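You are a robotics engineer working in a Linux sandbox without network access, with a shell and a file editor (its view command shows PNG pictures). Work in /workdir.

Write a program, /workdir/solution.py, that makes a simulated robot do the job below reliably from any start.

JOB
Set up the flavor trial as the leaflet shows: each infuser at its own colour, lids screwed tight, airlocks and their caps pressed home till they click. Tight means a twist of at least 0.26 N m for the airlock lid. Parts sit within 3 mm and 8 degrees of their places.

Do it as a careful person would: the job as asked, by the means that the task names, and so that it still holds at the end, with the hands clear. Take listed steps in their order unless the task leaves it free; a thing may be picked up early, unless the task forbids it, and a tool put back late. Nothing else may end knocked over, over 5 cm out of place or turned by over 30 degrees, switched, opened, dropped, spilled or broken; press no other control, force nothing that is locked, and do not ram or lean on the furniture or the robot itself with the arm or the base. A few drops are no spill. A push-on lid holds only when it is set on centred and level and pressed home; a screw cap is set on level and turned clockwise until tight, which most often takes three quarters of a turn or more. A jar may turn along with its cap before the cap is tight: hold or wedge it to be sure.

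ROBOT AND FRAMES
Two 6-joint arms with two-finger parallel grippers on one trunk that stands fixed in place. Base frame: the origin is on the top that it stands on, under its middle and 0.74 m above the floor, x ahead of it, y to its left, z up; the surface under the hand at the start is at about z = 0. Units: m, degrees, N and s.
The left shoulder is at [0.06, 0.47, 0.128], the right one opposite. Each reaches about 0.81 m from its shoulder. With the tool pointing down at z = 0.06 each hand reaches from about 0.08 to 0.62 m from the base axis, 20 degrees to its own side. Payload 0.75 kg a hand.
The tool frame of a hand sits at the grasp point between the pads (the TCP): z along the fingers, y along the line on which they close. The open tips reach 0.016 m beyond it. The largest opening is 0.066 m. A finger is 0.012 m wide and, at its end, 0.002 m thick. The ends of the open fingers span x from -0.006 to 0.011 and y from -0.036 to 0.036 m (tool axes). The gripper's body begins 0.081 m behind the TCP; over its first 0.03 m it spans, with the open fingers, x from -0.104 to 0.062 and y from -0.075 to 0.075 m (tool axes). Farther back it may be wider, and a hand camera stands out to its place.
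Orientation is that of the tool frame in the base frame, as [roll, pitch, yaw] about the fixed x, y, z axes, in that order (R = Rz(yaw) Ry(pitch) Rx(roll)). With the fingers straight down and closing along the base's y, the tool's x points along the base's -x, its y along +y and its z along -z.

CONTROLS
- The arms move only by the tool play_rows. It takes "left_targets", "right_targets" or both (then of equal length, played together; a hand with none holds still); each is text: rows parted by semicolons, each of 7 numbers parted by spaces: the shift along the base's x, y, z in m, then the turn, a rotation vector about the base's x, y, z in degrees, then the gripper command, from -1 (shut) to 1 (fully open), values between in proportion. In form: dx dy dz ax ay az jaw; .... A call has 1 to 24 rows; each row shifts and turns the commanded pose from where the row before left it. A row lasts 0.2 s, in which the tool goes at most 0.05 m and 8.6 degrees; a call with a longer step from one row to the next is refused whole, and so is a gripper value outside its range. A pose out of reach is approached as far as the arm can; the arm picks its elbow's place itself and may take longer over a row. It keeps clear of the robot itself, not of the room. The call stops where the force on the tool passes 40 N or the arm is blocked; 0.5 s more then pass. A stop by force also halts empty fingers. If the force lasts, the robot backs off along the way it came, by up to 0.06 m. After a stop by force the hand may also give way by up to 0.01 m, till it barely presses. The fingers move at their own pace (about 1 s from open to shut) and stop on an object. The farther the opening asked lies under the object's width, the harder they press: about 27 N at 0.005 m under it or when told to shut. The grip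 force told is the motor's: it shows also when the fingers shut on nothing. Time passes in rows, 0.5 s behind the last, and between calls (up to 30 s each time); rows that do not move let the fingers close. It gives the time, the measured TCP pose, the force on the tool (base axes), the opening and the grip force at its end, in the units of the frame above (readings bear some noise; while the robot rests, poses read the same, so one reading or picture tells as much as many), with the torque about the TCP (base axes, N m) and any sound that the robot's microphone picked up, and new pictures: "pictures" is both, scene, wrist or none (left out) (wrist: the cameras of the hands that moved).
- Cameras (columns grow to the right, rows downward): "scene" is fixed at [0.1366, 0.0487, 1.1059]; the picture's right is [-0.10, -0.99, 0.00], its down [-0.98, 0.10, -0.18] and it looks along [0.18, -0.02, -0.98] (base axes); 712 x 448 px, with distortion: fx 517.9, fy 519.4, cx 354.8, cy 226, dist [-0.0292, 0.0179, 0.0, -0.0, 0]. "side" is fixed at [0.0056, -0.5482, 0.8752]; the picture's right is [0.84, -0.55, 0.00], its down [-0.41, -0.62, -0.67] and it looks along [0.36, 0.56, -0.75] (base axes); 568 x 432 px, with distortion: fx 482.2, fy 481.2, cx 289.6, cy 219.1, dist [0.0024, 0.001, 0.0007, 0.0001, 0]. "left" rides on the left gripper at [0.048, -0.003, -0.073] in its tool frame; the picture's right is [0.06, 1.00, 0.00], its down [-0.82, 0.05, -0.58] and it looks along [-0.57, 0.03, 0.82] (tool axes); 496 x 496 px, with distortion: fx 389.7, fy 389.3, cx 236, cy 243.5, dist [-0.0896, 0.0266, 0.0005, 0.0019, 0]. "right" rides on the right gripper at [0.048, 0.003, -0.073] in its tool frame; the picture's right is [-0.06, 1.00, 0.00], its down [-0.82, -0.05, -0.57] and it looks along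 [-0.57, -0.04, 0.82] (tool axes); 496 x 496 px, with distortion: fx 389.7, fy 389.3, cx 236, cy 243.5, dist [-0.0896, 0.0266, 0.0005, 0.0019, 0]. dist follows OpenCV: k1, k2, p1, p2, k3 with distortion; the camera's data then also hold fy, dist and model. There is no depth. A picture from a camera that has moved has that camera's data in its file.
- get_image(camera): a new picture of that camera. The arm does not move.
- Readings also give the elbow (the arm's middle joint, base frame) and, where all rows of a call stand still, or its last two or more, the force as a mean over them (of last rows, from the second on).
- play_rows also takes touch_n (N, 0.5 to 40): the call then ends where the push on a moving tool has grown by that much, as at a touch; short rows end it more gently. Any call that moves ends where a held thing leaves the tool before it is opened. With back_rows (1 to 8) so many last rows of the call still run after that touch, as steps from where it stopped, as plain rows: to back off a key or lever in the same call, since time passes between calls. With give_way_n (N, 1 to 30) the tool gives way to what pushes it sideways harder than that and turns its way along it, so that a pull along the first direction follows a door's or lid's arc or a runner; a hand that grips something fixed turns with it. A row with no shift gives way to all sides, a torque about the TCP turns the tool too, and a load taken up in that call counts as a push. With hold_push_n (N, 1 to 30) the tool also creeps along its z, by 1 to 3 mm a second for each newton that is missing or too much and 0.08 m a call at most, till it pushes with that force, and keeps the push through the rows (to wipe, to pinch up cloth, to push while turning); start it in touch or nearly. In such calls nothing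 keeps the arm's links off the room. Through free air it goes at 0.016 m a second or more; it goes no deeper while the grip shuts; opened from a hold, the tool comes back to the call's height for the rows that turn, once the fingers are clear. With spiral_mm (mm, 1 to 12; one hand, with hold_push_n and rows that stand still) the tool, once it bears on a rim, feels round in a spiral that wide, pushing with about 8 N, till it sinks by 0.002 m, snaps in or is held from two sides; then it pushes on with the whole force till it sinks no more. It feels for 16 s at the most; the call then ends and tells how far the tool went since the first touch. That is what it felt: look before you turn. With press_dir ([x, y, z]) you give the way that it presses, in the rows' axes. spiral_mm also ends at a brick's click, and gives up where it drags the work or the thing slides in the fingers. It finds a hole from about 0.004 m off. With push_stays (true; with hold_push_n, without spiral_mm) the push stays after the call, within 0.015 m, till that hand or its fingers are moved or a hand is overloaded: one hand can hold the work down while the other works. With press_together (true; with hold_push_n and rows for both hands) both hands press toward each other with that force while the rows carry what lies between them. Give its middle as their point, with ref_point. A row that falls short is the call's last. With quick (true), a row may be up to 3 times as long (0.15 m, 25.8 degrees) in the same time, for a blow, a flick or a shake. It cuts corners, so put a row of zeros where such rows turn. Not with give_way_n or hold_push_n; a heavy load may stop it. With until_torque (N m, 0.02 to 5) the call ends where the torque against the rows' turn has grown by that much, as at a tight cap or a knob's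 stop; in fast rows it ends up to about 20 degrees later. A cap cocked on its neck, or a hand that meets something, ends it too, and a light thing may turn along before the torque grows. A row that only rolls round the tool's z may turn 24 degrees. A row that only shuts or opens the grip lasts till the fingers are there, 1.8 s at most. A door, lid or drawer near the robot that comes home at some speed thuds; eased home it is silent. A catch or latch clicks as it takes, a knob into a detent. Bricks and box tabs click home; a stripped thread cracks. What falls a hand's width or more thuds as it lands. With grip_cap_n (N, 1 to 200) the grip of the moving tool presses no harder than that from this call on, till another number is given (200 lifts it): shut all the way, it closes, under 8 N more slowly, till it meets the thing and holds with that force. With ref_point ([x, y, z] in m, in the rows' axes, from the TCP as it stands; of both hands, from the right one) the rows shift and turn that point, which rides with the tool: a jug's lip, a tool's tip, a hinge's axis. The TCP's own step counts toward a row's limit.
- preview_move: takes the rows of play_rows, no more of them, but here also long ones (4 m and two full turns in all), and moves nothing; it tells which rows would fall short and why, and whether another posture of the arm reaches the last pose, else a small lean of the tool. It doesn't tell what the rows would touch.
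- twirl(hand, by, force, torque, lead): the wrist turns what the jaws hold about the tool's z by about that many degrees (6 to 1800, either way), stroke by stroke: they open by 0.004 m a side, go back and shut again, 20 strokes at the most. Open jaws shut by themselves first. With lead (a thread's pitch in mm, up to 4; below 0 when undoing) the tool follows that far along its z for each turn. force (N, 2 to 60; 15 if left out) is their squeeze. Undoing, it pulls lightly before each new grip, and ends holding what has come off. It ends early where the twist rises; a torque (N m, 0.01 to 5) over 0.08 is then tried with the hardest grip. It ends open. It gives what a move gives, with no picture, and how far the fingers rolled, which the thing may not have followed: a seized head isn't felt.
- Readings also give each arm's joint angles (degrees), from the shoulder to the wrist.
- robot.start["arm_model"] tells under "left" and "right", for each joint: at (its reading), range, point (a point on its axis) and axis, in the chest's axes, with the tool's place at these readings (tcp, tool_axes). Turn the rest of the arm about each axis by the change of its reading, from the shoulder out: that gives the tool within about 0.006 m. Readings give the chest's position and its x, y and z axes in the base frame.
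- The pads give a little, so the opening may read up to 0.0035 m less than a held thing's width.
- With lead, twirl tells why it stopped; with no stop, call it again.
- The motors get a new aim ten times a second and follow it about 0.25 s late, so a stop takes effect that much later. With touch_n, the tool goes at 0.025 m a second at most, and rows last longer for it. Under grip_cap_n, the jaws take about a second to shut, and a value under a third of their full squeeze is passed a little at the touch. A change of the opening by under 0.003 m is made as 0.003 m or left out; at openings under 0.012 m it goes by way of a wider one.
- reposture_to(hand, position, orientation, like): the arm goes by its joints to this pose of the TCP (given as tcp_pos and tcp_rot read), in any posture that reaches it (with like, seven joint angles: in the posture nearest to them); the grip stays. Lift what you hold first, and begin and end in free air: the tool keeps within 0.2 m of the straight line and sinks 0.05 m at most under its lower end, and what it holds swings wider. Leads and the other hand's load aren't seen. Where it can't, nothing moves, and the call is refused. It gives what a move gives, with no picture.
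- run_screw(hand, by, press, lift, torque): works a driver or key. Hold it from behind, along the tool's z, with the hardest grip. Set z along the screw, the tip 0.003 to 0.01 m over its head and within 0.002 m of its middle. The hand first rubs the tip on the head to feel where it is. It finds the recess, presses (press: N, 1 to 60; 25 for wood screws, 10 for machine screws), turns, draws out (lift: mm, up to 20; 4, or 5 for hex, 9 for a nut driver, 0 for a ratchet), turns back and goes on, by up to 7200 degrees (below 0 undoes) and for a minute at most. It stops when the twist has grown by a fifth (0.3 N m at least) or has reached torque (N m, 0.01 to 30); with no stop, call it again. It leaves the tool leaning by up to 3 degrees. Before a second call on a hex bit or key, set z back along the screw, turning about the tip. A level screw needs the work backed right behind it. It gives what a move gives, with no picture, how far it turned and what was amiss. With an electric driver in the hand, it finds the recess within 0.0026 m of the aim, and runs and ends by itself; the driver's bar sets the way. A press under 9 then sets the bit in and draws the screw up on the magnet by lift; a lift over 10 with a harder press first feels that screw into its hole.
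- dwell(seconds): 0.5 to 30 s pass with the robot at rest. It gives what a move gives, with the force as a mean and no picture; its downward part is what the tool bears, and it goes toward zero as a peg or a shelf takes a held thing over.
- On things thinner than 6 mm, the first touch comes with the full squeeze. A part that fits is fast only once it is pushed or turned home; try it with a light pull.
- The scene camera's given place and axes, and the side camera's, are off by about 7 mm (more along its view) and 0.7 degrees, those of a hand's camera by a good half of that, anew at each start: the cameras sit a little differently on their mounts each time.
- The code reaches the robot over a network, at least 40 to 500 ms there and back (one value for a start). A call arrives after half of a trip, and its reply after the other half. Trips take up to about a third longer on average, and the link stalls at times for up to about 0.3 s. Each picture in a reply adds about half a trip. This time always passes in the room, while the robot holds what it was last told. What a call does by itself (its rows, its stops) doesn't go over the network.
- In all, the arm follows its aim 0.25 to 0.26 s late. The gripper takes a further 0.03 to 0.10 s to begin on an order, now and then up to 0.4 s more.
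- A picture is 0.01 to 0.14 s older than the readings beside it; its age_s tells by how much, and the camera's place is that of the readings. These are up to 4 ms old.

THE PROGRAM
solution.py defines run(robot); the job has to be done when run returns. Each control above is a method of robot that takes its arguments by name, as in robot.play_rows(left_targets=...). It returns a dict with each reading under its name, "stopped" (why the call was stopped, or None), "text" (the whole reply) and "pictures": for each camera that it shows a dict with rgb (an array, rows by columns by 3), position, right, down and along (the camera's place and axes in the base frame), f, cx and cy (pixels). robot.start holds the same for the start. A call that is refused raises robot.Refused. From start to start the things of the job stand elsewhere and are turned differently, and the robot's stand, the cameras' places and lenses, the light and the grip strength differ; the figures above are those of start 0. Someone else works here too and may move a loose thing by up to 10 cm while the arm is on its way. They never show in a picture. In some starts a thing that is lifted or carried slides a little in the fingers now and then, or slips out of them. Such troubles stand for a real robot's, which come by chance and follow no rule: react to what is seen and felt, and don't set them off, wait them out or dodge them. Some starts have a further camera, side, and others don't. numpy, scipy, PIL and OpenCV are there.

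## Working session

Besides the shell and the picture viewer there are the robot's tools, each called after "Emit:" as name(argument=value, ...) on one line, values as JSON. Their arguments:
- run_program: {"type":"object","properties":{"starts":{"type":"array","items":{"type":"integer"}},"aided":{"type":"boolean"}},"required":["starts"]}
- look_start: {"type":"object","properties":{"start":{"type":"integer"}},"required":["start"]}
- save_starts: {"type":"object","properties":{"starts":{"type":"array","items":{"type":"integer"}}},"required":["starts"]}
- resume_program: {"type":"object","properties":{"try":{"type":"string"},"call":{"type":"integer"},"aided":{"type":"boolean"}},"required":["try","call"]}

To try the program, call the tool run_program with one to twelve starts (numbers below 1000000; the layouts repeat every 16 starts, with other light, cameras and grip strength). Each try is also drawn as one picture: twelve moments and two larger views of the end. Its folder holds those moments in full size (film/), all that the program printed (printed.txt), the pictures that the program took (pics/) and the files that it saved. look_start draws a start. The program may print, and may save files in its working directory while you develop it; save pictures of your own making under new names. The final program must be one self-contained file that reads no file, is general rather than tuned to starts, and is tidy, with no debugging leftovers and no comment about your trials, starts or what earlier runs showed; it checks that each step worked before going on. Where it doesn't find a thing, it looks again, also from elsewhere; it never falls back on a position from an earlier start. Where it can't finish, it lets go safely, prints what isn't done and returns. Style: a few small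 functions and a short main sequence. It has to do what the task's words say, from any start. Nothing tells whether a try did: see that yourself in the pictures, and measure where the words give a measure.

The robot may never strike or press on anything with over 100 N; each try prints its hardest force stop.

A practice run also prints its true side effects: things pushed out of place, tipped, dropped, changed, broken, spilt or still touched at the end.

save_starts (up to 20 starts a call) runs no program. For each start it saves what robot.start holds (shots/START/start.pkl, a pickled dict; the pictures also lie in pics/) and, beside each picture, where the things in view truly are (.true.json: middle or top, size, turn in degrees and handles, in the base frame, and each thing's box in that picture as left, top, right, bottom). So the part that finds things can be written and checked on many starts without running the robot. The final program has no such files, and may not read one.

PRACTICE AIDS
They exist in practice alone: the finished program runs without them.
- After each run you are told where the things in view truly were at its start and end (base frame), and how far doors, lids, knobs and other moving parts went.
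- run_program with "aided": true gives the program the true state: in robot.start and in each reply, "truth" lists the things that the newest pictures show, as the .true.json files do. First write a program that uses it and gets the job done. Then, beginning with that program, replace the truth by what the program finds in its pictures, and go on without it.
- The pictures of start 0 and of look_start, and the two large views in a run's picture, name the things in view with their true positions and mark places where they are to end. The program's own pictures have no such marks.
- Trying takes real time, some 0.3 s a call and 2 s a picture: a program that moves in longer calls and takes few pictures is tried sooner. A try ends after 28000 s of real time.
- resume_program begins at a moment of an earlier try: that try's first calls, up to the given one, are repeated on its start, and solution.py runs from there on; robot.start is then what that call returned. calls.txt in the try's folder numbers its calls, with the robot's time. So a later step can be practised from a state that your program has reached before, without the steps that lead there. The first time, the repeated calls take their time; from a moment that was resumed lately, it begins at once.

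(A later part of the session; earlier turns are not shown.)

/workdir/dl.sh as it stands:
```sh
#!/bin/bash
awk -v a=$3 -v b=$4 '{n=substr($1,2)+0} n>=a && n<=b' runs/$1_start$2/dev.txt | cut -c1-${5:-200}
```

Emit:
run_program(starts=[144,145,146,147,148,149,150,152,154,155,158,159], aided=true)

```text
start 144: the program ran to its end; ended at 1787 s after 1207 calls; force stops 0; side effects: none; picture: runs/051_start144/film.png
truly, at the start (base frame, m): jar holder middle [0.33, 0.04, 0.017], turned -90.0 degrees; trial jar middle [0.13, 0.026, 0.048], turned -160.0 degrees; ginger infuser middle [0.456, 0.291, 0.024], turned 6.0 degrees; airlock bell middle [0.479, -0.149, 0.019], turned 88.0 degrees; trial jar middle [0.384, 0.421, 0.048], turned -169.0 degrees; berry infuser middle [0.279, 0.444, 0.024], turned 23.0 degrees; airlock bell middle [0.524, -0.013, 0.019], turned 76.0 degrees; trial jar middle [0.489, 0.406, 0.048], turned -41.0 degrees; mint infuser middle [0.343, 0.323, 0.024], turned -74.0 degrees; airlock bell middle [0.092, -0.085, 0.019], turned 157.0 degrees; stick thermometer middle [0.455, -0.05, 0.067], turned -90.0 degrees; airlock lid middle [0.232, -0.248, 0.011], turned 132.0 degrees; airlock body middle [0.407, 0.162, 0.018], turned -157.0 degrees; airlock cap middle [0.235, 0.197, 0.006], turned 169.0 degrees; airlock lid middle [0.337, -0.193, 0.011], turned -29.0 degrees; airlock body middle [0.484, 0.2, 0.018], turned 142.0 degrees
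truly, at the end (base frame, m): jar holder middle [0.329, 0.039, 0.017], turned -90.0 degrees; trial jar middle [0.332, -0.033, 0.056], turned -152.0 degrees; ginger infuser middle [0.333, 0.158, 0.083], turned -100.0 degrees; airlock bell middle [0.331, -0.033, 0.154], turned 87.0 degrees; trial jar middle [0.333, 0.157, 0.056], turned 84.0 degrees; berry infuser middle [0.332, 0.062, 0.083], turned -86.0 degrees; airlock bell middle [0.331, 0.157, 0.154], turned 76.0 degrees; trial jar middle [0.332, 0.062, 0.056], turned -154.0 degrees; mint infuser middle [0.333, -0.033, 0.082], turned -43.0 degrees; airlock bell middle [0.331, 0.061, 0.154], turned -164.0 degrees; stick thermometer middle [0.331, -0.1, 0.072], turned 22.0 degrees; airlock lid middle [0.332, -0.033, 0.103], turned 57.0 degrees; airlock body middle [0.332, 0.062, 0.136], turned 168.0 degrees; airlock cap middle [0.333, 0.157, 0.173], turned 169.0 degrees; airlock lid middle [0.332, 0.062, 0.103], turned -92.0 degrees; airlock body middle [0.333, 0.157, 0.136], turned -119.0 degrees
Trying again: the infuser is not where it was
Trying again: dropped on purpose
Trying again: dropped on purpose
Trying again: dropped on purpose
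The flavor trial is set up.

start 145: the program ran to its end; ended at 996 s after 603 calls; force stops 6, the hardest at 44 N; side effects: none; picture: runs/051_start145/film.png
truly, at the start (base frame, m): jar holder middle [0.315, -0.015, 0.017], turned -86.0 degrees; trial jar middle [0.149, 0.249, 0.048], turned -17.0 degrees; ginger infuser middle [0.465, 0.281, 0.024], turned -133.0 degrees; airlock bell middle [0.337, -0.379, 0.019], turned -133.0 degrees; trial jar middle [0.285, 0.253, 0.048], turned 98.0 degrees; berry infuser middle [0.188, 0.359, 0.024], turned -174.0 degrees; airlock bell middle [0.279, -0.304, 0.019], turned -22.0 degrees; trial jar middle [0.384, 0.24, 0.048], turned -78.0 degrees; mint infuser middle [0.286, 0.352, 0.024], turned -90.0 degrees; airlock bell middle [0.45, -0.264, 0.019], turned -107.0 degrees; stick thermometer middle [0.405, -0.1, 0.067], turned -90.0 degrees; airlock lid middle [0.178, -0.232, 0.011], turned 15.0 degrees; airlock body middle [0.476, 0.148, 0.018], turned -61.0 degrees; airlock cap middle [0.112, 0.1, 0.006], turned 139.0 degrees; airlock lid middle [0.305, -0.238, 0.011], turned -90.0 degrees; airlock body middle [0.488, -0.069, 0.018], turned -17.0 degrees
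truly, at the end (base frame, m): jar holder middle [0.315, -0.016, 0.017], turned -86.0 degrees; trial jar middle [0.317, 0.007, 0.056], turned -116.0 degrees; ginger infuser middle [0.311, 0.103, 0.083], turned -129.0 degrees; airlock bell middle [0.337, -0.379, 0.019], turned -133.0 degrees; trial jar middle [0.311, 0.102, 0.056], turned 99.0 degrees; berry infuser middle [0.318, 0.007, 0.082], turned 153.0 degrees; airlock bell middle [0.279, -0.304, 0.019], turned -22.0 degrees; trial jar middle [0.323, -0.088, 0.056], turned -3.0 degrees; mint infuser middle [0.323, -0.089, 0.082], turned -63.0 degrees; airlock bell middle [0.45, -0.264, 0.019], turned -107.0 degrees; stick thermometer middle [0.405, -0.099, 0.067], turned -91.0 degrees; airlock lid middle [0.317, 0.007, 0.103], turned 178.0 degrees; airlock body middle [0.476, 0.148, 0.018], turned -61.0 degrees; airlock cap middle [0.112, 0.1, 0.006], turned 139.0 degrees; airlock lid middle [0.323, -0.088, 0.103], turned -4.0 degrees; airlock body middle [0.53, -0.107, 0.018], turned 140.0 degrees
Trying again: dropped on purpose
Trying again: dropped on purpose
Trying again: the lid is not where it was
Trying again: the hand has met something
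Trying again: the hand has met something
Trying again: the hand has met something
Trying again: the hand has met something
Trying again: the hand has met something
Trying again: the hand has met something
Not done: lid, airlock cap, airlock cap, airlock cap, airlock body, airlock body, airlock body, airlock bell, airlock bell, airlock bell, thermometer

start 146: the program ran to its end; ended at 1980 s after 1226 calls; force stops 0; side effects: none; picture: runs/051_start146/film.png
truly, at the start (base frame, m): jar holder middle [0.33, -0.01, 0.017], turned -90.0 degrees; trial jar middle [0.139, 0.095, 0.048], turned 88.0 degrees; ginger infuser middle [0.517, 0.303, 0.024], turned 111.0 degrees; airlock bell middle [0.404, -0.053, 0.019], turned 117.0 degrees; trial jar middle [0.172, 0.298, 0.048], turned 62.0 degrees; berry infuser middle [0.369, 0.28, 0.024], turned -164.0 degrees; airlock bell middle [0.544, -0.291, 0.019], turned -175.0 degrees; trial jar middle [0.458, 0.216, 0.048], turned 141.0 degrees; mint infuser middle [0.38, 0.382, 0.024], turned 104.0 degrees; airlock bell middle [0.271, -0.35, 0.019], turned -154.0 degrees; stick thermometer middle [0.455, -0.1, 0.067], turned -90.0 degrees; airlock lid middle [0.22, -0.245, 0.011], turned -75.0 degrees; airlock body middle [0.487, -0.188, 0.018], turned 87.0 degrees; airlock cap middle [0.231, -0.014, 0.006], turned -95.0 degrees; airlock lid middle [0.355, -0.231, 0.011], turned -71.0 degrees; airlock body middle [0.275, 0.28, 0.018], turned 93.0 degrees
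truly, at the end (base frame, m): jar holder middle [0.331, -0.012, 0.017], turned -91.0 degrees; trial jar middle [0.334, -0.084, 0.056], turned -2.0 degrees; airlock bell middle [0.334, 0.106, 0.154], turned 122.0 degrees; trial jar middle [0.336, 0.106, 0.056], turned -31.0 degrees; berry infuser middle [0.335, 0.01, 0.083], turned 171.0 degrees; airlock bell middle [0.336, 0.013, 0.154], turned -88.0 degrees; trial jar middle [0.335, 0.011, 0.056], turned 31.0 degrees; mint infuser middle [0.333, -0.084, 0.083], turned 108.0 degrees; airlock bell middle [0.336, -0.085, 0.154], turned -148.0 degrees; stick thermometer middle [0.332, -0.151, 0.072], turned 124.0 degrees; airlock lid middle [0.336, 0.106, 0.103], turned 18.0 degrees; airlock body middle [0.334, -0.084, 0.136], turned 115.0 degrees; airlock cap middle [0.335, 0.011, 0.173], turned 176.0 degrees; airlock lid middle [0.335, 0.011, 0.103], turned 28.0 degrees; airlock body middle [0.336, 0.106, 0.136], turned 24.0 degrees; airlock cap middle [0.336, 0.106, 0.173], turned 19.0 degrees
Trying again: dropped on purpose
Trying again: dropped on purpose
Trying again: dropped on purpose
Trying again: the thermometer is not between the fingers as it should be
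Trying again: the thermometer does not lie as it seemed
Trying again: the hand has met something
Trying again: the thermometer is not between the fingers as it should be
The flavor trial is set up.

start 147: the program ran to its end; ended at 2806 s after 1636 calls; force stops 0; side effects: none; picture: runs/051_start147/film.png
truly, at the start (base frame, m): jar holder middle [0.277, 0.012, 0.017], turned 89.0 degrees; trial jar middle [0.188, 0.253, 0.048], turned -95.0 degrees; ginger infuser middle [0.391, 0.359, 0.024], turned -97.0 degrees; airlock bell middle [0.202, -0.12, 0.019], turned -112.0 degrees; trial jar middle [0.567, 0.199, 0.048], turned 136.0 degrees; berry infuser middle [0.201, 0.359, 0.024], turned 80.0 degrees; airlock bell middle [0.384, -0.335, 0.019], turned -156.0 degrees; trial jar middle [0.386, 0.192, 0.048], turned 57.0 degrees; mint infuser middle [0.292, 0.265, 0.024], turned -116.0 degrees; airlock bell middle [0.503, -0.072, 0.019], turned -129.0 degrees; stick thermometer middle [0.388, -0.082, 0.067], turned -101.0 degrees; airlock lid middle [0.178, -0.302, 0.011], turned 70.0 degrees; airlock body middle [0.476, 0.243, 0.018], turned -176.0 degrees; airlock cap middle [0.124, 0.043, 0.006], turned -60.0 degrees; airlock lid middle [0.285, -0.235, 0.011], turned -41.0 degrees; airlock body middle [0.137, 0.146, 0.018], turned 102.0 degrees
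truly, at the end (base frame, m): jar holder middle [0.271, 0.009, 0.017], turned 89.0 degrees; trial jar middle [0.268, 0.081, 0.056], turned 155.0 degrees; ginger infuser middle [0.267, -0.108, 0.083], turned -77.0 degrees; airlock bell middle [0.267, -0.015, 0.154], turned -103.0 degrees; trial jar middle [0.267, -0.014, 0.056], turned 1.0 degrees; berry infuser middle [0.267, -0.014, 0.083], turned 78.0 degrees; airlock bell middle [0.268, -0.109, 0.154], turned -143.0 degrees; trial jar middle [0.266, -0.109, 0.056], turned -59.0 degrees; mint infuser middle [0.267, 0.081, 0.083], turned 129.0 degrees; airlock bell middle [0.268, 0.08, 0.154], turned 151.0 degrees; stick thermometer middle [0.269, 0.148, 0.072], turned -91.0 degrees; airlock lid middle [0.266, -0.109, 0.103], turned 155.0 degrees; airlock cap middle [0.268, 0.081, 0.173], turned -48.0 degrees; airlock lid middle [0.267, -0.014, 0.103], turned 148.0 degrees; airlock body middle [0.267, -0.014, 0.136], turned 176.0 degrees; airlock cap middle [0.267, -0.014, 0.173], turned -159.0 degrees
Trying again: the airlock body is not where it was
Trying again: dropped on purpose
Trying again: dropped on purpose
Trying again: the airlock bell does not go in
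Trying again: a part slipped out of the right hand
Trying again: the airlock bell does not go in
Trying again: the airlock bell does not lie as it seemed
Trying again: dropped on purpose
The flavor trial is set up.

start 148: the program ran to its end; ended at 1835 s after 1138 calls; force stops 0; side effects: none; picture: runs/051_start148/film.png
truly, at the start (base frame, m): jar holder middle [0.361, 0.053, 0.017], turned -85.0 degrees; trial jar middle [0.124, -0.035, 0.048], turned 73.0 degrees; ginger infuser middle [0.538, 0.287, 0.024], turned 89.0 degrees; airlock bell middle [0.209, -0.098, 0.019], turned -151.0 degrees; trial jar middle [0.299, 0.294, 0.048], turned 162.0 degrees; berry infuser middle [0.196, 0.317, 0.024], turned -60.0 degrees; airlock bell middle [0.125, -0.253, 0.019], turned -154.0 degrees; trial jar middle [0.127, 0.122, 0.048], turned 58.0 degrees; mint infuser middle [0.414, 0.287, 0.024], turned 7.0 degrees; airlock bell middle [0.172, -0.164, 0.019], turned 46.0 degrees; stick thermometer middle [0.455, -0.05, 0.067], turned -90.0 degrees; airlock lid middle [0.267, -0.17, 0.011], turned -94.0 degrees; airlock body middle [0.267, 0.414, 0.018], turned -79.0 degrees; airlock cap middle [0.219, 0.128, 0.006], turned 114.0 degrees; airlock lid middle [0.356, -0.209, 0.011], turned -103.0 degrees; airlock body middle [0.534, -0.072, 0.018], turned 155.0 degrees
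truly, at the end (base frame, m): jar holder middle [0.358, 0.052, 0.017], turned -85.0 degrees; trial jar middle [0.368, -0.02, 0.056], turned 119.0 degrees; ginger infuser middle [0.352, 0.17, 0.083], turned -1.0 degrees; airlock bell middle [0.359, 0.074, 0.154], turned -147.0 degrees; trial jar middle [0.351, 0.17, 0.056], turned 66.0 degrees; berry infuser middle [0.36, 0.076, 0.083], turned -68.0 degrees; airlock bell middle [0.366, -0.021, 0.154], turned -30.0 degrees; trial jar middle [0.36, 0.075, 0.056], turned -25.0 degrees; mint infuser middle [0.368, -0.019, 0.083], turned -6.0 degrees; airlock bell middle [0.349, 0.169, 0.154], turned 160.0 degrees; stick thermometer middle [0.374, -0.086, 0.072], turned -91.0 degrees; airlock lid middle [0.351, 0.17, 0.103], turned -12.0 degrees; airlock body middle [0.351, 0.17, 0.136], turned 70.0 degrees; airlock cap middle [0.351, 0.17, 0.173], turned 118.0 degrees; airlock lid middle [0.368, -0.02, 0.103], turned -11.0 degrees; airlock body middle [0.368, -0.02, 0.136], turned 120.0 degrees
Trying again: dropped on purpose
Trying again: the jar is not where it was
Trying again: the hand has met something
Trying again: dropped on purpose
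Trying again: dropped on purpose
The flavor trial is set up.

start 149: the program ran to its end; ended at 1307 s after 876 calls; force stops 0; side effects: none; picture: runs/051_start149/film.png
truly, at the start (base frame, m): jar holder middle [0.325, 0.024, 0.017], turned -95.0 degrees; trial jar middle [0.281, 0.271, 0.048], turned 16.0 degrees; ginger infuser middle [0.51, 0.405, 0.024], turned -179.0 degrees; airlock bell middle [0.582, -0.334, 0.019], turned 178.0 degrees; trial jar middle [0.064, 0.26, 0.048], turned -54.0 degrees; berry infuser middle [0.175, 0.33, 0.024], turned -79.0 degrees; airlock bell middle [0.289, -0.35, 0.019], turned -145.0 degrees; trial jar middle [0.172, 0.245, 0.048], turned -89.0 degrees; mint infuser middle [0.49, 0.281, 0.024], turned 171.0 degrees; airlock bell middle [0.44, -0.107, 0.019], turned -106.0 degrees; stick thermometer middle [0.42, -0.047, 0.067], turned -94.0 degrees; airlock lid middle [0.281, -0.204, 0.011], turned -94.0 degrees; airlock body middle [0.512, 0.009, 0.018], turned 40.0 degrees; airlock cap middle [0.221, 0.11, 0.006], turned 167.0 degrees; airlock lid middle [0.365, -0.192, 0.011], turned -86.0 degrees; airlock body middle [0.533, 0.186, 0.018], turned -136.0 degrees
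truly, at the end (base frame, m): jar holder middle [0.325, 0.023, 0.017], turned -95.0 degrees; trial jar middle [0.339, 0.139, 0.056], turned 16.0 degrees; ginger infuser middle [0.339, 0.139, 0.083], turned -178.0 degrees; airlock bell middle [0.582, -0.334, 0.019], turned 178.0 degrees; trial jar middle [0.324, -0.051, 0.056], turned -109.0 degrees; berry infuser middle [0.331, 0.046, 0.083], turned -13.0 degrees; airlock bell middle [0.289, -0.35, 0.019], turned -145.0 degrees; trial jar middle [0.331, 0.045, 0.056], turned -47.0 degrees; mint infuser middle [0.106, 0.135, 0.024], turned 164.0 degrees; airlock bell middle [0.44, -0.107, 0.019], turned -106.0 degrees; stick thermometer middle [0.42, -0.047, 0.067], turned -94.0 degrees; airlock lid middle [0.281, -0.204, 0.011], turned -94.0 degrees; airlock body middle [0.512, 0.009, 0.018], turned 40.0 degrees; airlock cap middle [0.221, 0.11, 0.006], turned 167.0 degrees; airlock lid middle [0.365, -0.192, 0.011], turned -86.0 degrees; airlock body middle [0.533, 0.186, 0.018], turned -136.0 degrees
Trying again: dropped on purpose
Trying again: dropped on purpose
Trying again: the infuser is not where it was
Trying again: the infuser is not found
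Trying again: the infuser is not where it was
Trying again: the infuser is not found
Trying again: the infuser does not go in
Trying again: the infuser is not where it was
Trying again: the infuser does not go in
Not done: lid, lid, lid, infuser, airlock cap, airlock cap, airlock cap, airlock body, airlock body, airlock body, airlock bell, airlock bell, airlock bell, thermometer

start 150: the program ran to its end; ended at 2116 s after 1322 calls; force stops 1, the hardest at 45 N; side effects: none; picture: runs/051_start150/film.png
truly, at the start (base frame, m): jar holder middle [0.37, 0.013, 0.017], turned -90.0 degrees; trial jar middle [0.127, 0.222, 0.048], turned 154.0 degrees; ginger infuser middle [0.495, 0.329, 0.024], turned 55.0 degrees; airlock bell middle [0.28, -0.12, 0.019], turned -124.0 degrees; trial jar middle [0.264, 0.468, 0.048], turned 89.0 degrees; berry infuser middle [0.234, 0.286, 0.024], turned -51.0 degrees; airlock bell middle [0.452, -0.275, 0.019], turned -162.0 degrees; trial jar middle [0.502, 0.214, 0.048], turned -93.0 degrees; mint infuser middle [0.392, 0.299, 0.024], turned -39.0 degrees; airlock bell middle [0.4, -0.247, 0.019], turned 143.0 degrees; stick thermometer middle [0.473, -0.073, 0.067], turned -97.0 degrees; airlock lid middle [0.171, -0.154, 0.011], turned -153.0 degrees; airlock body middle [0.315, 0.238, 0.018], turned -6.0 degrees; airlock cap middle [0.258, 0.155, 0.006], turned -83.0 degrees; airlock lid middle [0.276, -0.238, 0.011], turned -179.0 degrees; airlock body middle [0.49, -0.206, 0.018], turned -63.0 degrees
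truly, at the end (base frame, m): jar holder middle [0.371, 0.011, 0.017], turned -91.0 degrees; trial jar middle [0.376, 0.034, 0.056], turned 36.0 degrees; ginger infuser middle [0.378, 0.129, 0.083], turned -59.0 degrees; airlock bell middle [0.376, 0.128, 0.154], turned -38.0 degrees; trial jar middle [0.378, 0.129, 0.056], turned -25.0 degrees; berry infuser middle [0.376, 0.034, 0.083], turned -49.0 degrees; airlock bell middle [0.375, -0.061, 0.154], turned 31.0 degrees; trial jar middle [0.374, -0.061, 0.056], turned -10.0 degrees; mint infuser middle [0.374, -0.061, 0.083], turned 4.0 degrees; airlock bell middle [0.377, 0.034, 0.154], turned -17.0 degrees; stick thermometer middle [0.389, -0.134, 0.041], turned 104.0 degrees; airlock lid middle [0.376, 0.034, 0.103], turned -98.0 degrees; airlock body middle [0.378, 0.129, 0.136], turned 26.0 degrees; airlock cap middle [0.378, 0.129, 0.173], turned -98.0 degrees; airlock lid middle [0.374, -0.061, 0.103], turned -92.0 degrees; airlock body middle [0.374, -0.061, 0.136], turned 155.0 degrees
Trying again: the jar's place is out of reach
Trying again: dropped on purpose
Trying again: dropped on purpose
Trying again: dropped on purpose
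Trying again: the hand has met something
Trying again: the hand has met something
Trying again: the hand has met something
Trying again: the thermometer is not between the fingers as it should be
Trying again: the thermometer is not where it was
Trying again: the thermometer is not between the fingers as it should be
Trying again: the hand has met something
Not done: thermometer

start 152: the program ran to its end; ended at 1309 s after 809 calls; force stops 8, the hardest at 49 N; side effects: none; picture: runs/051_start152/film.png
truly, at the start (base frame, m): jar holder middle [0.32, 0.016, 0.017], turned -91.0 degrees; trial jar middle [0.36, 0.405, 0.048], turned -80.0 degrees; ginger infuser middle [0.504, 0.378, 0.024], turned -116.0 degrees; airlock bell middle [0.115, -0.104, 0.019], turned 174.0 degrees; trial jar middle [0.596, 0.239, 0.048], turned -110.0 degrees; berry infuser middle [0.269, 0.269, 0.024], turned 80.0 degrees; airlock bell middle [0.465, -0.159, 0.019], turned 108.0 degrees; trial jar middle [0.113, 0.28, 0.048], turned -108.0 degrees; mint infuser middle [0.391, 0.295, 0.024], turned 65.0 degrees; airlock bell middle [0.518, 0.095, 0.019], turned 99.0 degrees; stick thermometer middle [0.45, -0.062, 0.067], turned -77.0 degrees; airlock lid middle [0.201, -0.196, 0.011], turned -3.0 degrees; airlock body middle [0.511, 0.162, 0.018], turned 24.0 degrees; airlock cap middle [0.1, 0.064, 0.006], turned 164.0 degrees; airlock lid middle [0.286, -0.258, 0.011], turned -90.0 degrees; airlock body middle [0.48, 0.221, 0.018], turned 66.0 degrees
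truly, at the end (base frame, m): jar holder middle [0.319, 0.015, 0.017], turned -91.0 degrees; trial jar middle [0.325, 0.133, 0.056], turned 177.0 degrees; ginger infuser middle [0.324, 0.133, 0.083], turned 147.0 degrees; airlock bell middle [0.115, -0.104, 0.019], turned 174.0 degrees; trial jar middle [0.321, -0.056, 0.056], turned 119.0 degrees; berry infuser middle [0.324, 0.039, 0.083], turned 32.0 degrees; airlock bell middle [0.465, -0.159, 0.019], turned 108.0 degrees; trial jar middle [0.323, 0.039, 0.056], turned 147.0 degrees; mint infuser middle [0.321, -0.057, 0.082], turned 85.0 degrees; airlock bell middle [0.586, 0.097, 0.01], turned -177.0 degrees; stick thermometer middle [0.451, -0.062, 0.067], turned -110.0 degrees; airlock lid middle [0.325, 0.133, 0.103], turned -171.0 degrees; airlock body middle [0.462, 0.057, 0.018], turned 15.0 degrees; airlock cap middle [0.1, 0.064, 0.006], turned 164.0 degrees; airlock lid middle [0.323, 0.039, 0.103], turned -34.0 degrees; airlock body middle [0.325, 0.133, 0.136], turned 80.0 degrees
Trying again: the infuser is not where it was
Trying again: dropped on purpose
Trying again: dropped on purpose
Trying again: the hand has met something
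Trying again: the hand has met something
Trying again: the hand has met something
Trying again: the hand has met something
Trying again: the hand has met something
Trying again: the hand has met something
Trying again: the hand has met something
Trying again: the hand has met something
Not done: airlock cap, airlock cap, airlock cap, airlock body, airlock bell, airlock bell, airlock bell, thermometer

start 154: the program ran to its end; ended at 2942 s after 1655 calls; force stops 0; side effects: trial cap is still touched; picture: runs/051_start154/film.png
truly, at the start (base frame, m): jar holder middle [0.359, 0.054, 0.017], turned -95.0 degrees; trial jar middle [0.138, 0.222, 0.048], turned -179.0 degrees; ginger infuser middle [0.496, 0.319, 0.024], turned -126.0 degrees; airlock bell middle [0.059, -0.136, 0.019], turned 97.0 degrees; trial jar middle [0.583, 0.243, 0.048], turned -53.0 degrees; berry infuser middle [0.242, 0.306, 0.024], turned -81.0 degrees; airlock bell middle [0.148, -0.295, 0.019], turned -78.0 degrees; trial jar middle [0.395, 0.336, 0.048], turned -30.0 degrees; mint infuser middle [0.343, 0.461, 0.024], turned -98.0 degrees; airlock bell middle [0.354, -0.302, 0.019], turned -6.0 degrees; stick thermometer middle [0.48, -0.018, 0.067], turned -89.0 degrees; airlock lid middle [0.252, -0.219, 0.011], turned 149.0 degrees; airlock body middle [0.521, -0.109, 0.018], turned 176.0 degrees; airlock cap middle [0.147, 0.072, 0.006], turned 10.0 degrees; airlock lid middle [0.344, -0.208, 0.011], turned -99.0 degrees; airlock body middle [0.431, -0.18, 0.018], turned 166.0 degrees
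truly, at the end (base frame, m): jar holder middle [0.356, 0.052, 0.017], turned -95.0 degrees; trial jar middle [0.353, -0.019, 0.056], turned -124.0 degrees; ginger infuser middle [0.369, 0.169, 0.083], turned 121.0 degrees; airlock bell middle [0.368, 0.169, 0.154], turned -97.0 degrees; trial jar middle [0.361, 0.075, 0.056], turned 148.0 degrees; berry infuser middle [0.361, 0.075, 0.083], turned -135.0 degrees; airlock bell middle [0.36, 0.074, 0.154], turned 166.0 degrees; trial jar middle [0.37, 0.169, 0.056], turned -150.0 degrees; mint infuser middle [0.352, -0.019, 0.082], turned -97.0 degrees; airlock bell middle [0.351, -0.019, 0.154], turned -17.0 degrees; stick thermometer middle [0.48, -0.018, 0.067], turned -89.0 degrees; airlock lid middle [0.353, -0.019, 0.103], turned -132.0 degrees; airlock body middle [0.353, -0.019, 0.136], turned 167.0 degrees; airlock cap middle [0.361, 0.075, 0.173], turned 160.0 degrees; airlock lid middle [0.37, 0.169, 0.103], turned 22.0 degrees; airlock body middle [0.361, 0.075, 0.136], turned -83.0 degrees
Trying again: a part slipped out of the left hand
Trying again: dropped on purpose
Trying again: the hand has met something
Trying again: the airlock body does not go in
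Trying again: dropped on purpose
Trying again: dropped on purpose
Trying again: the hand has met something
Trying again: the hand has met something
Trying again: the hand has met something
Trying again: the hand has met something
Trying again: the hand has met something
Trying again: the hand has met something
Trying again: the hand has met something

start 155: the program ran to its end; ended at 1011 s after 459 calls; force stops 0; side effects: none; picture: runs/051_start155/film.png
truly, at the start (base frame, m): jar holder middle [0.28, -0.01, 0.017], turned -90.0 degrees; trial jar middle [0.189, -0.09, 0.048], turned -112.0 degrees; ginger infuser middle [0.523, 0.257, 0.024], turned -47.0 degrees; airlock bell middle [0.178, -0.182, 0.019], turned -142.0 degrees; trial jar middle [0.371, 0.31, 0.048], turned -4.0 degrees; berry infuser middle [0.139, 0.33, 0.024], turned 22.0 degrees; airlock bell middle [0.355, -0.137, 0.019], turned 59.0 degrees; trial jar middle [0.385, 0.194, 0.048], turned -32.0 degrees; mint infuser middle [0.294, 0.24, 0.024], turned -154.0 degrees; airlock bell middle [0.469, -0.086, 0.019], turned -45.0 degrees; stick thermometer middle [0.405, -0.1, 0.067], turned -90.0 degrees; airlock lid middle [0.075, -0.164, 0.011], turned 87.0 degrees; airlock body middle [0.362, 0.03, 0.018], turned 162.0 degrees; airlock cap middle [0.136, 0.121, 0.006], turned -71.0 degrees; airlock lid middle [0.17, -0.262, 0.011], turned 118.0 degrees; airlock body middle [0.464, 0.109, 0.018], turned -151.0 degrees
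truly, at the end (base frame, m): jar holder middle [0.279, -0.009, 0.017], turned -90.0 degrees; trial jar middle [0.281, -0.044, 0.082], turned -111.0 degrees; ginger infuser middle [0.523, 0.257, 0.024], turned -47.0 degrees; airlock bell middle [0.178, -0.182, 0.019], turned -142.0 degrees; trial jar middle [0.283, 0.109, 0.056], turned -4.0 degrees; berry infuser middle [0.139, 0.33, 0.024], turned 22.0 degrees; airlock bell middle [0.355, -0.137, 0.019], turned 59.0 degrees; trial jar middle [0.283, 0.014, 0.056], turned -32.0 degrees; mint infuser middle [0.294, 0.24, 0.024], turned -154.0 degrees; airlock bell middle [0.469, -0.086, 0.019], turned -45.0 degrees; stick thermometer middle [0.406, -0.099, 0.067], turned -90.0 degrees; airlock lid middle [0.075, -0.164, 0.011], turned 87.0 degrees; airlock body middle [0.442, -0.196, 0.018], turned 179.0 degrees; airlock cap middle [0.136, 0.121, 0.006], turned -71.0 degrees; airlock lid middle [0.17, -0.262, 0.011], turned 118.0 degrees; airlock body middle [0.464, 0.109, 0.018], turned -151.0 degrees
Trying again: dropped on purpose
Trying again: the jar is not where it was
Trying again: the jar is not where it was
Trying again: the jar is not found
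Trying again: the jar is not where it was
Trying again: the jar is not where it was
Trying again: the jar is not where it was
Trying again: the jar is not where it was
Not done: lid, lid, lid, infuser, infuser, infuser, airlock cap, airlock cap, airlock cap, airlock body, airlock body, airlock body, airlock bell, airlock bell, airlock bell, jar, thermometer

start 158: the program ran to its end; ended at 1989 s after 1288 calls; force stops 0; side effects: none; picture: runs/051_start158/film.png
truly, at the start (base frame, m): jar holder middle [0.341, 0.06, 0.017], turned -92.0 degrees; trial jar middle [0.109, 0.22, 0.048], turned -16.0 degrees; ginger infuser middle [0.434, 0.269, 0.024], turned 5.0 degrees; airlock bell middle [0.13, -0.222, 0.019], turned -30.0 degrees; trial jar middle [0.101, 0.307, 0.048], turned 180.0 degrees; berry infuser middle [0.332, 0.399, 0.024], turned -88.0 degrees; airlock bell middle [0.44, -0.284, 0.019], turned 2.0 degrees; trial jar middle [0.245, 0.26, 0.048], turned -163.0 degrees; mint infuser middle [0.507, 0.436, 0.024], turned -145.0 degrees; airlock bell middle [0.19, -0.225, 0.019], turned 66.0 degrees; stick thermometer middle [0.426, -0.034, 0.067], turned -90.0 degrees; airlock lid middle [0.259, -0.167, 0.011], turned -47.0 degrees; airlock body middle [0.501, -0.006, 0.018], turned -20.0 degrees; airlock cap middle [0.235, 0.179, 0.006], turned 43.0 degrees; airlock lid middle [0.367, -0.161, 0.011], turned -97.0 degrees; airlock body middle [0.523, 0.141, 0.018], turned -33.0 degrees
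truly, at the end (base frame, m): jar holder middle [0.34, 0.058, 0.017], turned -93.0 degrees; trial jar middle [0.341, -0.014, 0.056], turned -60.0 degrees; ginger infuser middle [0.349, 0.176, 0.083], turned -81.0 degrees; airlock bell middle [0.344, 0.082, 0.154], turned -36.0 degrees; trial jar middle [0.35, 0.176, 0.056], turned 89.0 degrees; berry infuser middle [0.345, 0.081, 0.083], turned 170.0 degrees; airlock bell middle [0.34, -0.012, 0.154], turned -2.0 degrees; trial jar middle [0.345, 0.081, 0.056], turned 86.0 degrees; mint infuser middle [0.34, -0.013, 0.082], turned -154.0 degrees; airlock bell middle [0.348, 0.175, 0.154], turned -13.0 degrees; stick thermometer middle [0.371, -0.055, 0.057], turned -117.0 degrees; airlock lid middle [0.341, -0.014, 0.103], turned 31.0 degrees; airlock body middle [0.341, -0.014, 0.136], turned -163.0 degrees; airlock cap middle [0.35, 0.176, 0.173], turned 53.0 degrees; airlock lid middle [0.345, 0.081, 0.103], turned -35.0 degrees; airlock body middle [0.35, 0.176, 0.136], turned 40.0 degrees
Trying again: dropped on purpose
Trying again: dropped on purpose
Trying again: dropped on purpose
Trying again: the thermometer is not between the fingers as it should be
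Trying again: the hand has met something
Trying again: the hand has met something
Trying again: the thermometer is not between the fingers as it should be
Trying again: the hand has met something
Trying again: the thermometer does not lie as it seemed
Trying again: the thermometer does not lie as it seemed
Not done: thermometer

start 159: the program ran to its end; ended at 2387 s after 1292 calls; force stops 1, the hardest at 45 N; side effects: none; picture: runs/051_start159/film.png
truly, at the start (base frame, m): jar holder middle [0.268, -0.022, 0.017], turned -92.0 degrees; trial jar middle [0.273, 0.339, 0.048], turned -157.0 degrees; ginger infuser middle [0.391, 0.349, 0.024], turned -97.0 degrees; airlock bell middle [0.346, -0.046, 0.019], turned -67.0 degrees; trial jar middle [0.548, 0.278, 0.048], turned 148.0 degrees; berry infuser middle [0.163, 0.236, 0.024], turned -20.0 degrees; airlock bell middle [0.354, -0.166, 0.019], turned 173.0 degrees; trial jar middle [0.372, 0.202, 0.048], turned -80.0 degrees; mint infuser middle [0.294, 0.204, 0.024], turned 171.0 degrees; airlock bell middle [0.025, -0.25, 0.019], turned 52.0 degrees; stick thermometer middle [0.405, -0.1, 0.067], turned -90.0 degrees; airlock lid middle [0.195, -0.234, 0.011], turned -92.0 degrees; airlock body middle [0.496, 0.024, 0.018], turned -151.0 degrees; airlock cap middle [0.153, 0.072, 0.006], turned -59.0 degrees; airlock lid middle [0.306, -0.295, 0.011], turned 127.0 degrees; airlock body middle [0.356, 0.081, 0.018], turned -161.0 degrees
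truly, at the end (base frame, m): jar holder middle [0.264, -0.024, 0.017], turned -93.0 degrees; trial jar middle [0.274, 0.094, 0.056], turned 90.0 degrees; ginger infuser middle [0.275, 0.095, 0.083], turned 159.0 degrees; airlock bell middle [0.273, 0.094, 0.154], turned -60.0 degrees; trial jar middle [0.27, -0.001, 0.056], turned 51.0 degrees; berry infuser middle [0.27, 0.0, 0.083], turned -117.0 degrees; airlock bell middle [0.268, 0.001, 0.154], turned 176.0 degrees; trial jar middle [0.264, -0.095, 0.056], turned -37.0 degrees; mint infuser middle [0.265, -0.095, 0.083], turned 153.0 degrees; airlock bell middle [0.264, -0.095, 0.154], turned 70.0 degrees; stick thermometer middle [0.261, -0.163, 0.072], turned -113.0 degrees; airlock lid middle [0.27, -0.001, 0.103], turned 103.0 degrees; airlock body middle [0.264, -0.095, 0.136], turned -100.0 degrees; airlock cap middle [0.274, 0.094, 0.173], turned -59.0 degrees; airlock lid middle [0.264, -0.095, 0.103], turned -145.0 degrees; airlock body middle [0.27, -0.001, 0.136], turned -159.0 degrees
Trying again: dropped on purpose
Trying again: the airlock body is not between the fingers as it should be
Trying again: dropped on purpose
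Trying again: dropped on purpose
Trying again: the hand has met something
Trying again: the thermometer does not lie as it seemed
Trying again: the hand has met something
Trying again: the hand has met something
Trying again: the thermometer does not lie as it seemed
Trying again: the thermometer is not where it was
The flavor trial is set up.
```

```bash
cd /workdir; cat > ff.sh <<'EOF'
#!/bin/bash
# ff.sh RUN START from to [width] : the log without routine lines
./dl.sh $1 $2 $3 $4 ${5:-150} | grep -v "fit refine\|fit accept\|check_holder\|spot -> holder\|<genexpr>\|=== recover\|=== advance"
EOF
chmod +x ff.sh; for s in 145 149 150 152 154 155 158; do echo "$s: $(grep DROPPED runs/051_start$s/dev.txt | tail -1)"; done; n=$(grep DROPPED runs/051_start145/dev.txt | tail -1 | sed 's/\[\([0-9]*\)\].*/\1/'); ./ff.sh 051 145 $n $((n+60)) | head -30
```

```text
145: [520] DROPPED lid [415.  -48.2 200.3]
149: [266] DROPPED infuser [403.9 110.3 175.8]
150: [1076] DROPPED thermometer [439.2 -97.8 265.2]
152: [598] DROPPED airlock body [445.1  89.8 187.1]
154: [1122] DROPPED airlock bell [285.7   7.9 230.2]
155: [203] DROPPED jar [288.9 -45.5 193.7]
158: [1066] DROPPED thermometer [394.8 -59.9 171.5]
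[520] DROPPED lid [415.  -48.2 200.3]
[520] !!! MISHAP dropped on purpose
[528] spot -> lid 0.33 [ 520. -120.]
[528] spot -> lid 0.67 [ 522.9 -122.5] fallen
[531]   fit inspect lid 0.40/1.00 moved [-0.1 -0.2  0.5] tilt 85.8
[534]   fit inspect lid 0.40/1.00 moved [-0.2 -0.1  0.6] tilt 86.0
[534] spot -> lid 0.11 [ 506. -148.]
[534] spot -> lid 0.47 [ 628. -503.] fallen
[537]   fit inspect lid 0.52/1.00 moved [-0.2 -3.1  1.2] tilt 82.3
[537] pick_up lid right slot 0 tilt 90 head -0 open 66 cost 130.8 turn False at [ 597.4 -510.8   29.3]
[540]   fit examine lid 0.43/1.00 moved [-5.6 -6.5 -1. ] tilt 72.6
[543]   fit examine lid 0.33/1.00 moved [-4.4 -5.7 -1.2] tilt 74.0
[543]   fit examine lid 0.64/1.00 moved [-11.7  -1.8  -0.6] tilt 84.2
[546]   fit examine lid 0.14/1.00 moved [24.4 15.3  4. ] tilt 84.6
[546]   fit examine lid 0.27/1.00 moved [ 7.7 -2.5  7.9] tilt 56.4
[546] !!! MISHAP the lid is not where it was
[552] spot -> lid 0.11 [ 506. -148.]
[552] spot -> lid 0.35 [465.5 -61.5] fallen
[556]   fit inspect lid 0.71/1.00 moved [ 0.3  0.3 -0.8] tilt 180.0
[556] pick_up lid right slot 0 tilt -130 head 60 open 66 cost 33.4 turn False at [470.  -71.2   9.5]
[558]    STOPPED stopped in row 2 (right hand): the force on the tool passed its limit at 44 N (the readings are from after the stop); the commanded p
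[558] !!! MISHAP the hand has met something
[559]    TEXT ['stops so far: 1, the hardest at 44 N']
[564] pick_up lid right slot 0 tilt -130 head 60 open 66 cost 33.4 turn False at [470.  -71.2   9.5]
[566]    STOPPED stopped in row 3 (right hand): the force on the tool passed its limit at 40 N (the readings are from after the stop); the commanded p
[566] !!! MISHAP the hand has met something
[567]    TEXT ['stops so far: 2, the hardest at 44 N']
[572] pick_up lid right slot 0 tilt -130 head 60 open 66 cost 33.4 turn False at [470.  -71.2   9.5]
[574]    STOPPED stopped in row 3 (right hand): the force on the tool passed its limit at 40 N (the readings are from after the stop); the commanded p
[574] !!! MISHAP the hand has met something
```

```bash
cd /workdir && ls && wc -l src/*.py && cat dev/cfg.json && cat build.sh
```

```text
__pycache__
build.sh
cl.sh
dev
dl.sh
ff.sh
jc.py
mo.py
mont.py
old
ov.py
pics
pm.py
runs
shots
solution.py
src
start0
v
  101 src/00_head.py
  191 src/10_arm.py
   42 src/15_shapes.py
  114 src/17_parts.py
  117 src/20_sight.py
  103 src/30_survey.py
  210 src/33_bench.py
   70 src/35_calib.py
  124 src/45_plan.py
  306 src/50_skills.py
   88 src/90_main.py
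 1466 total
{"mishaps":14,"drops":3}
#!/bin/bash
# usage: build.sh [dev files...]  -> solution.py
cd /workdir; cat src/*.py "$@" > solution.py; python3 -m py_compile solution.py && wc -l solution.py
```

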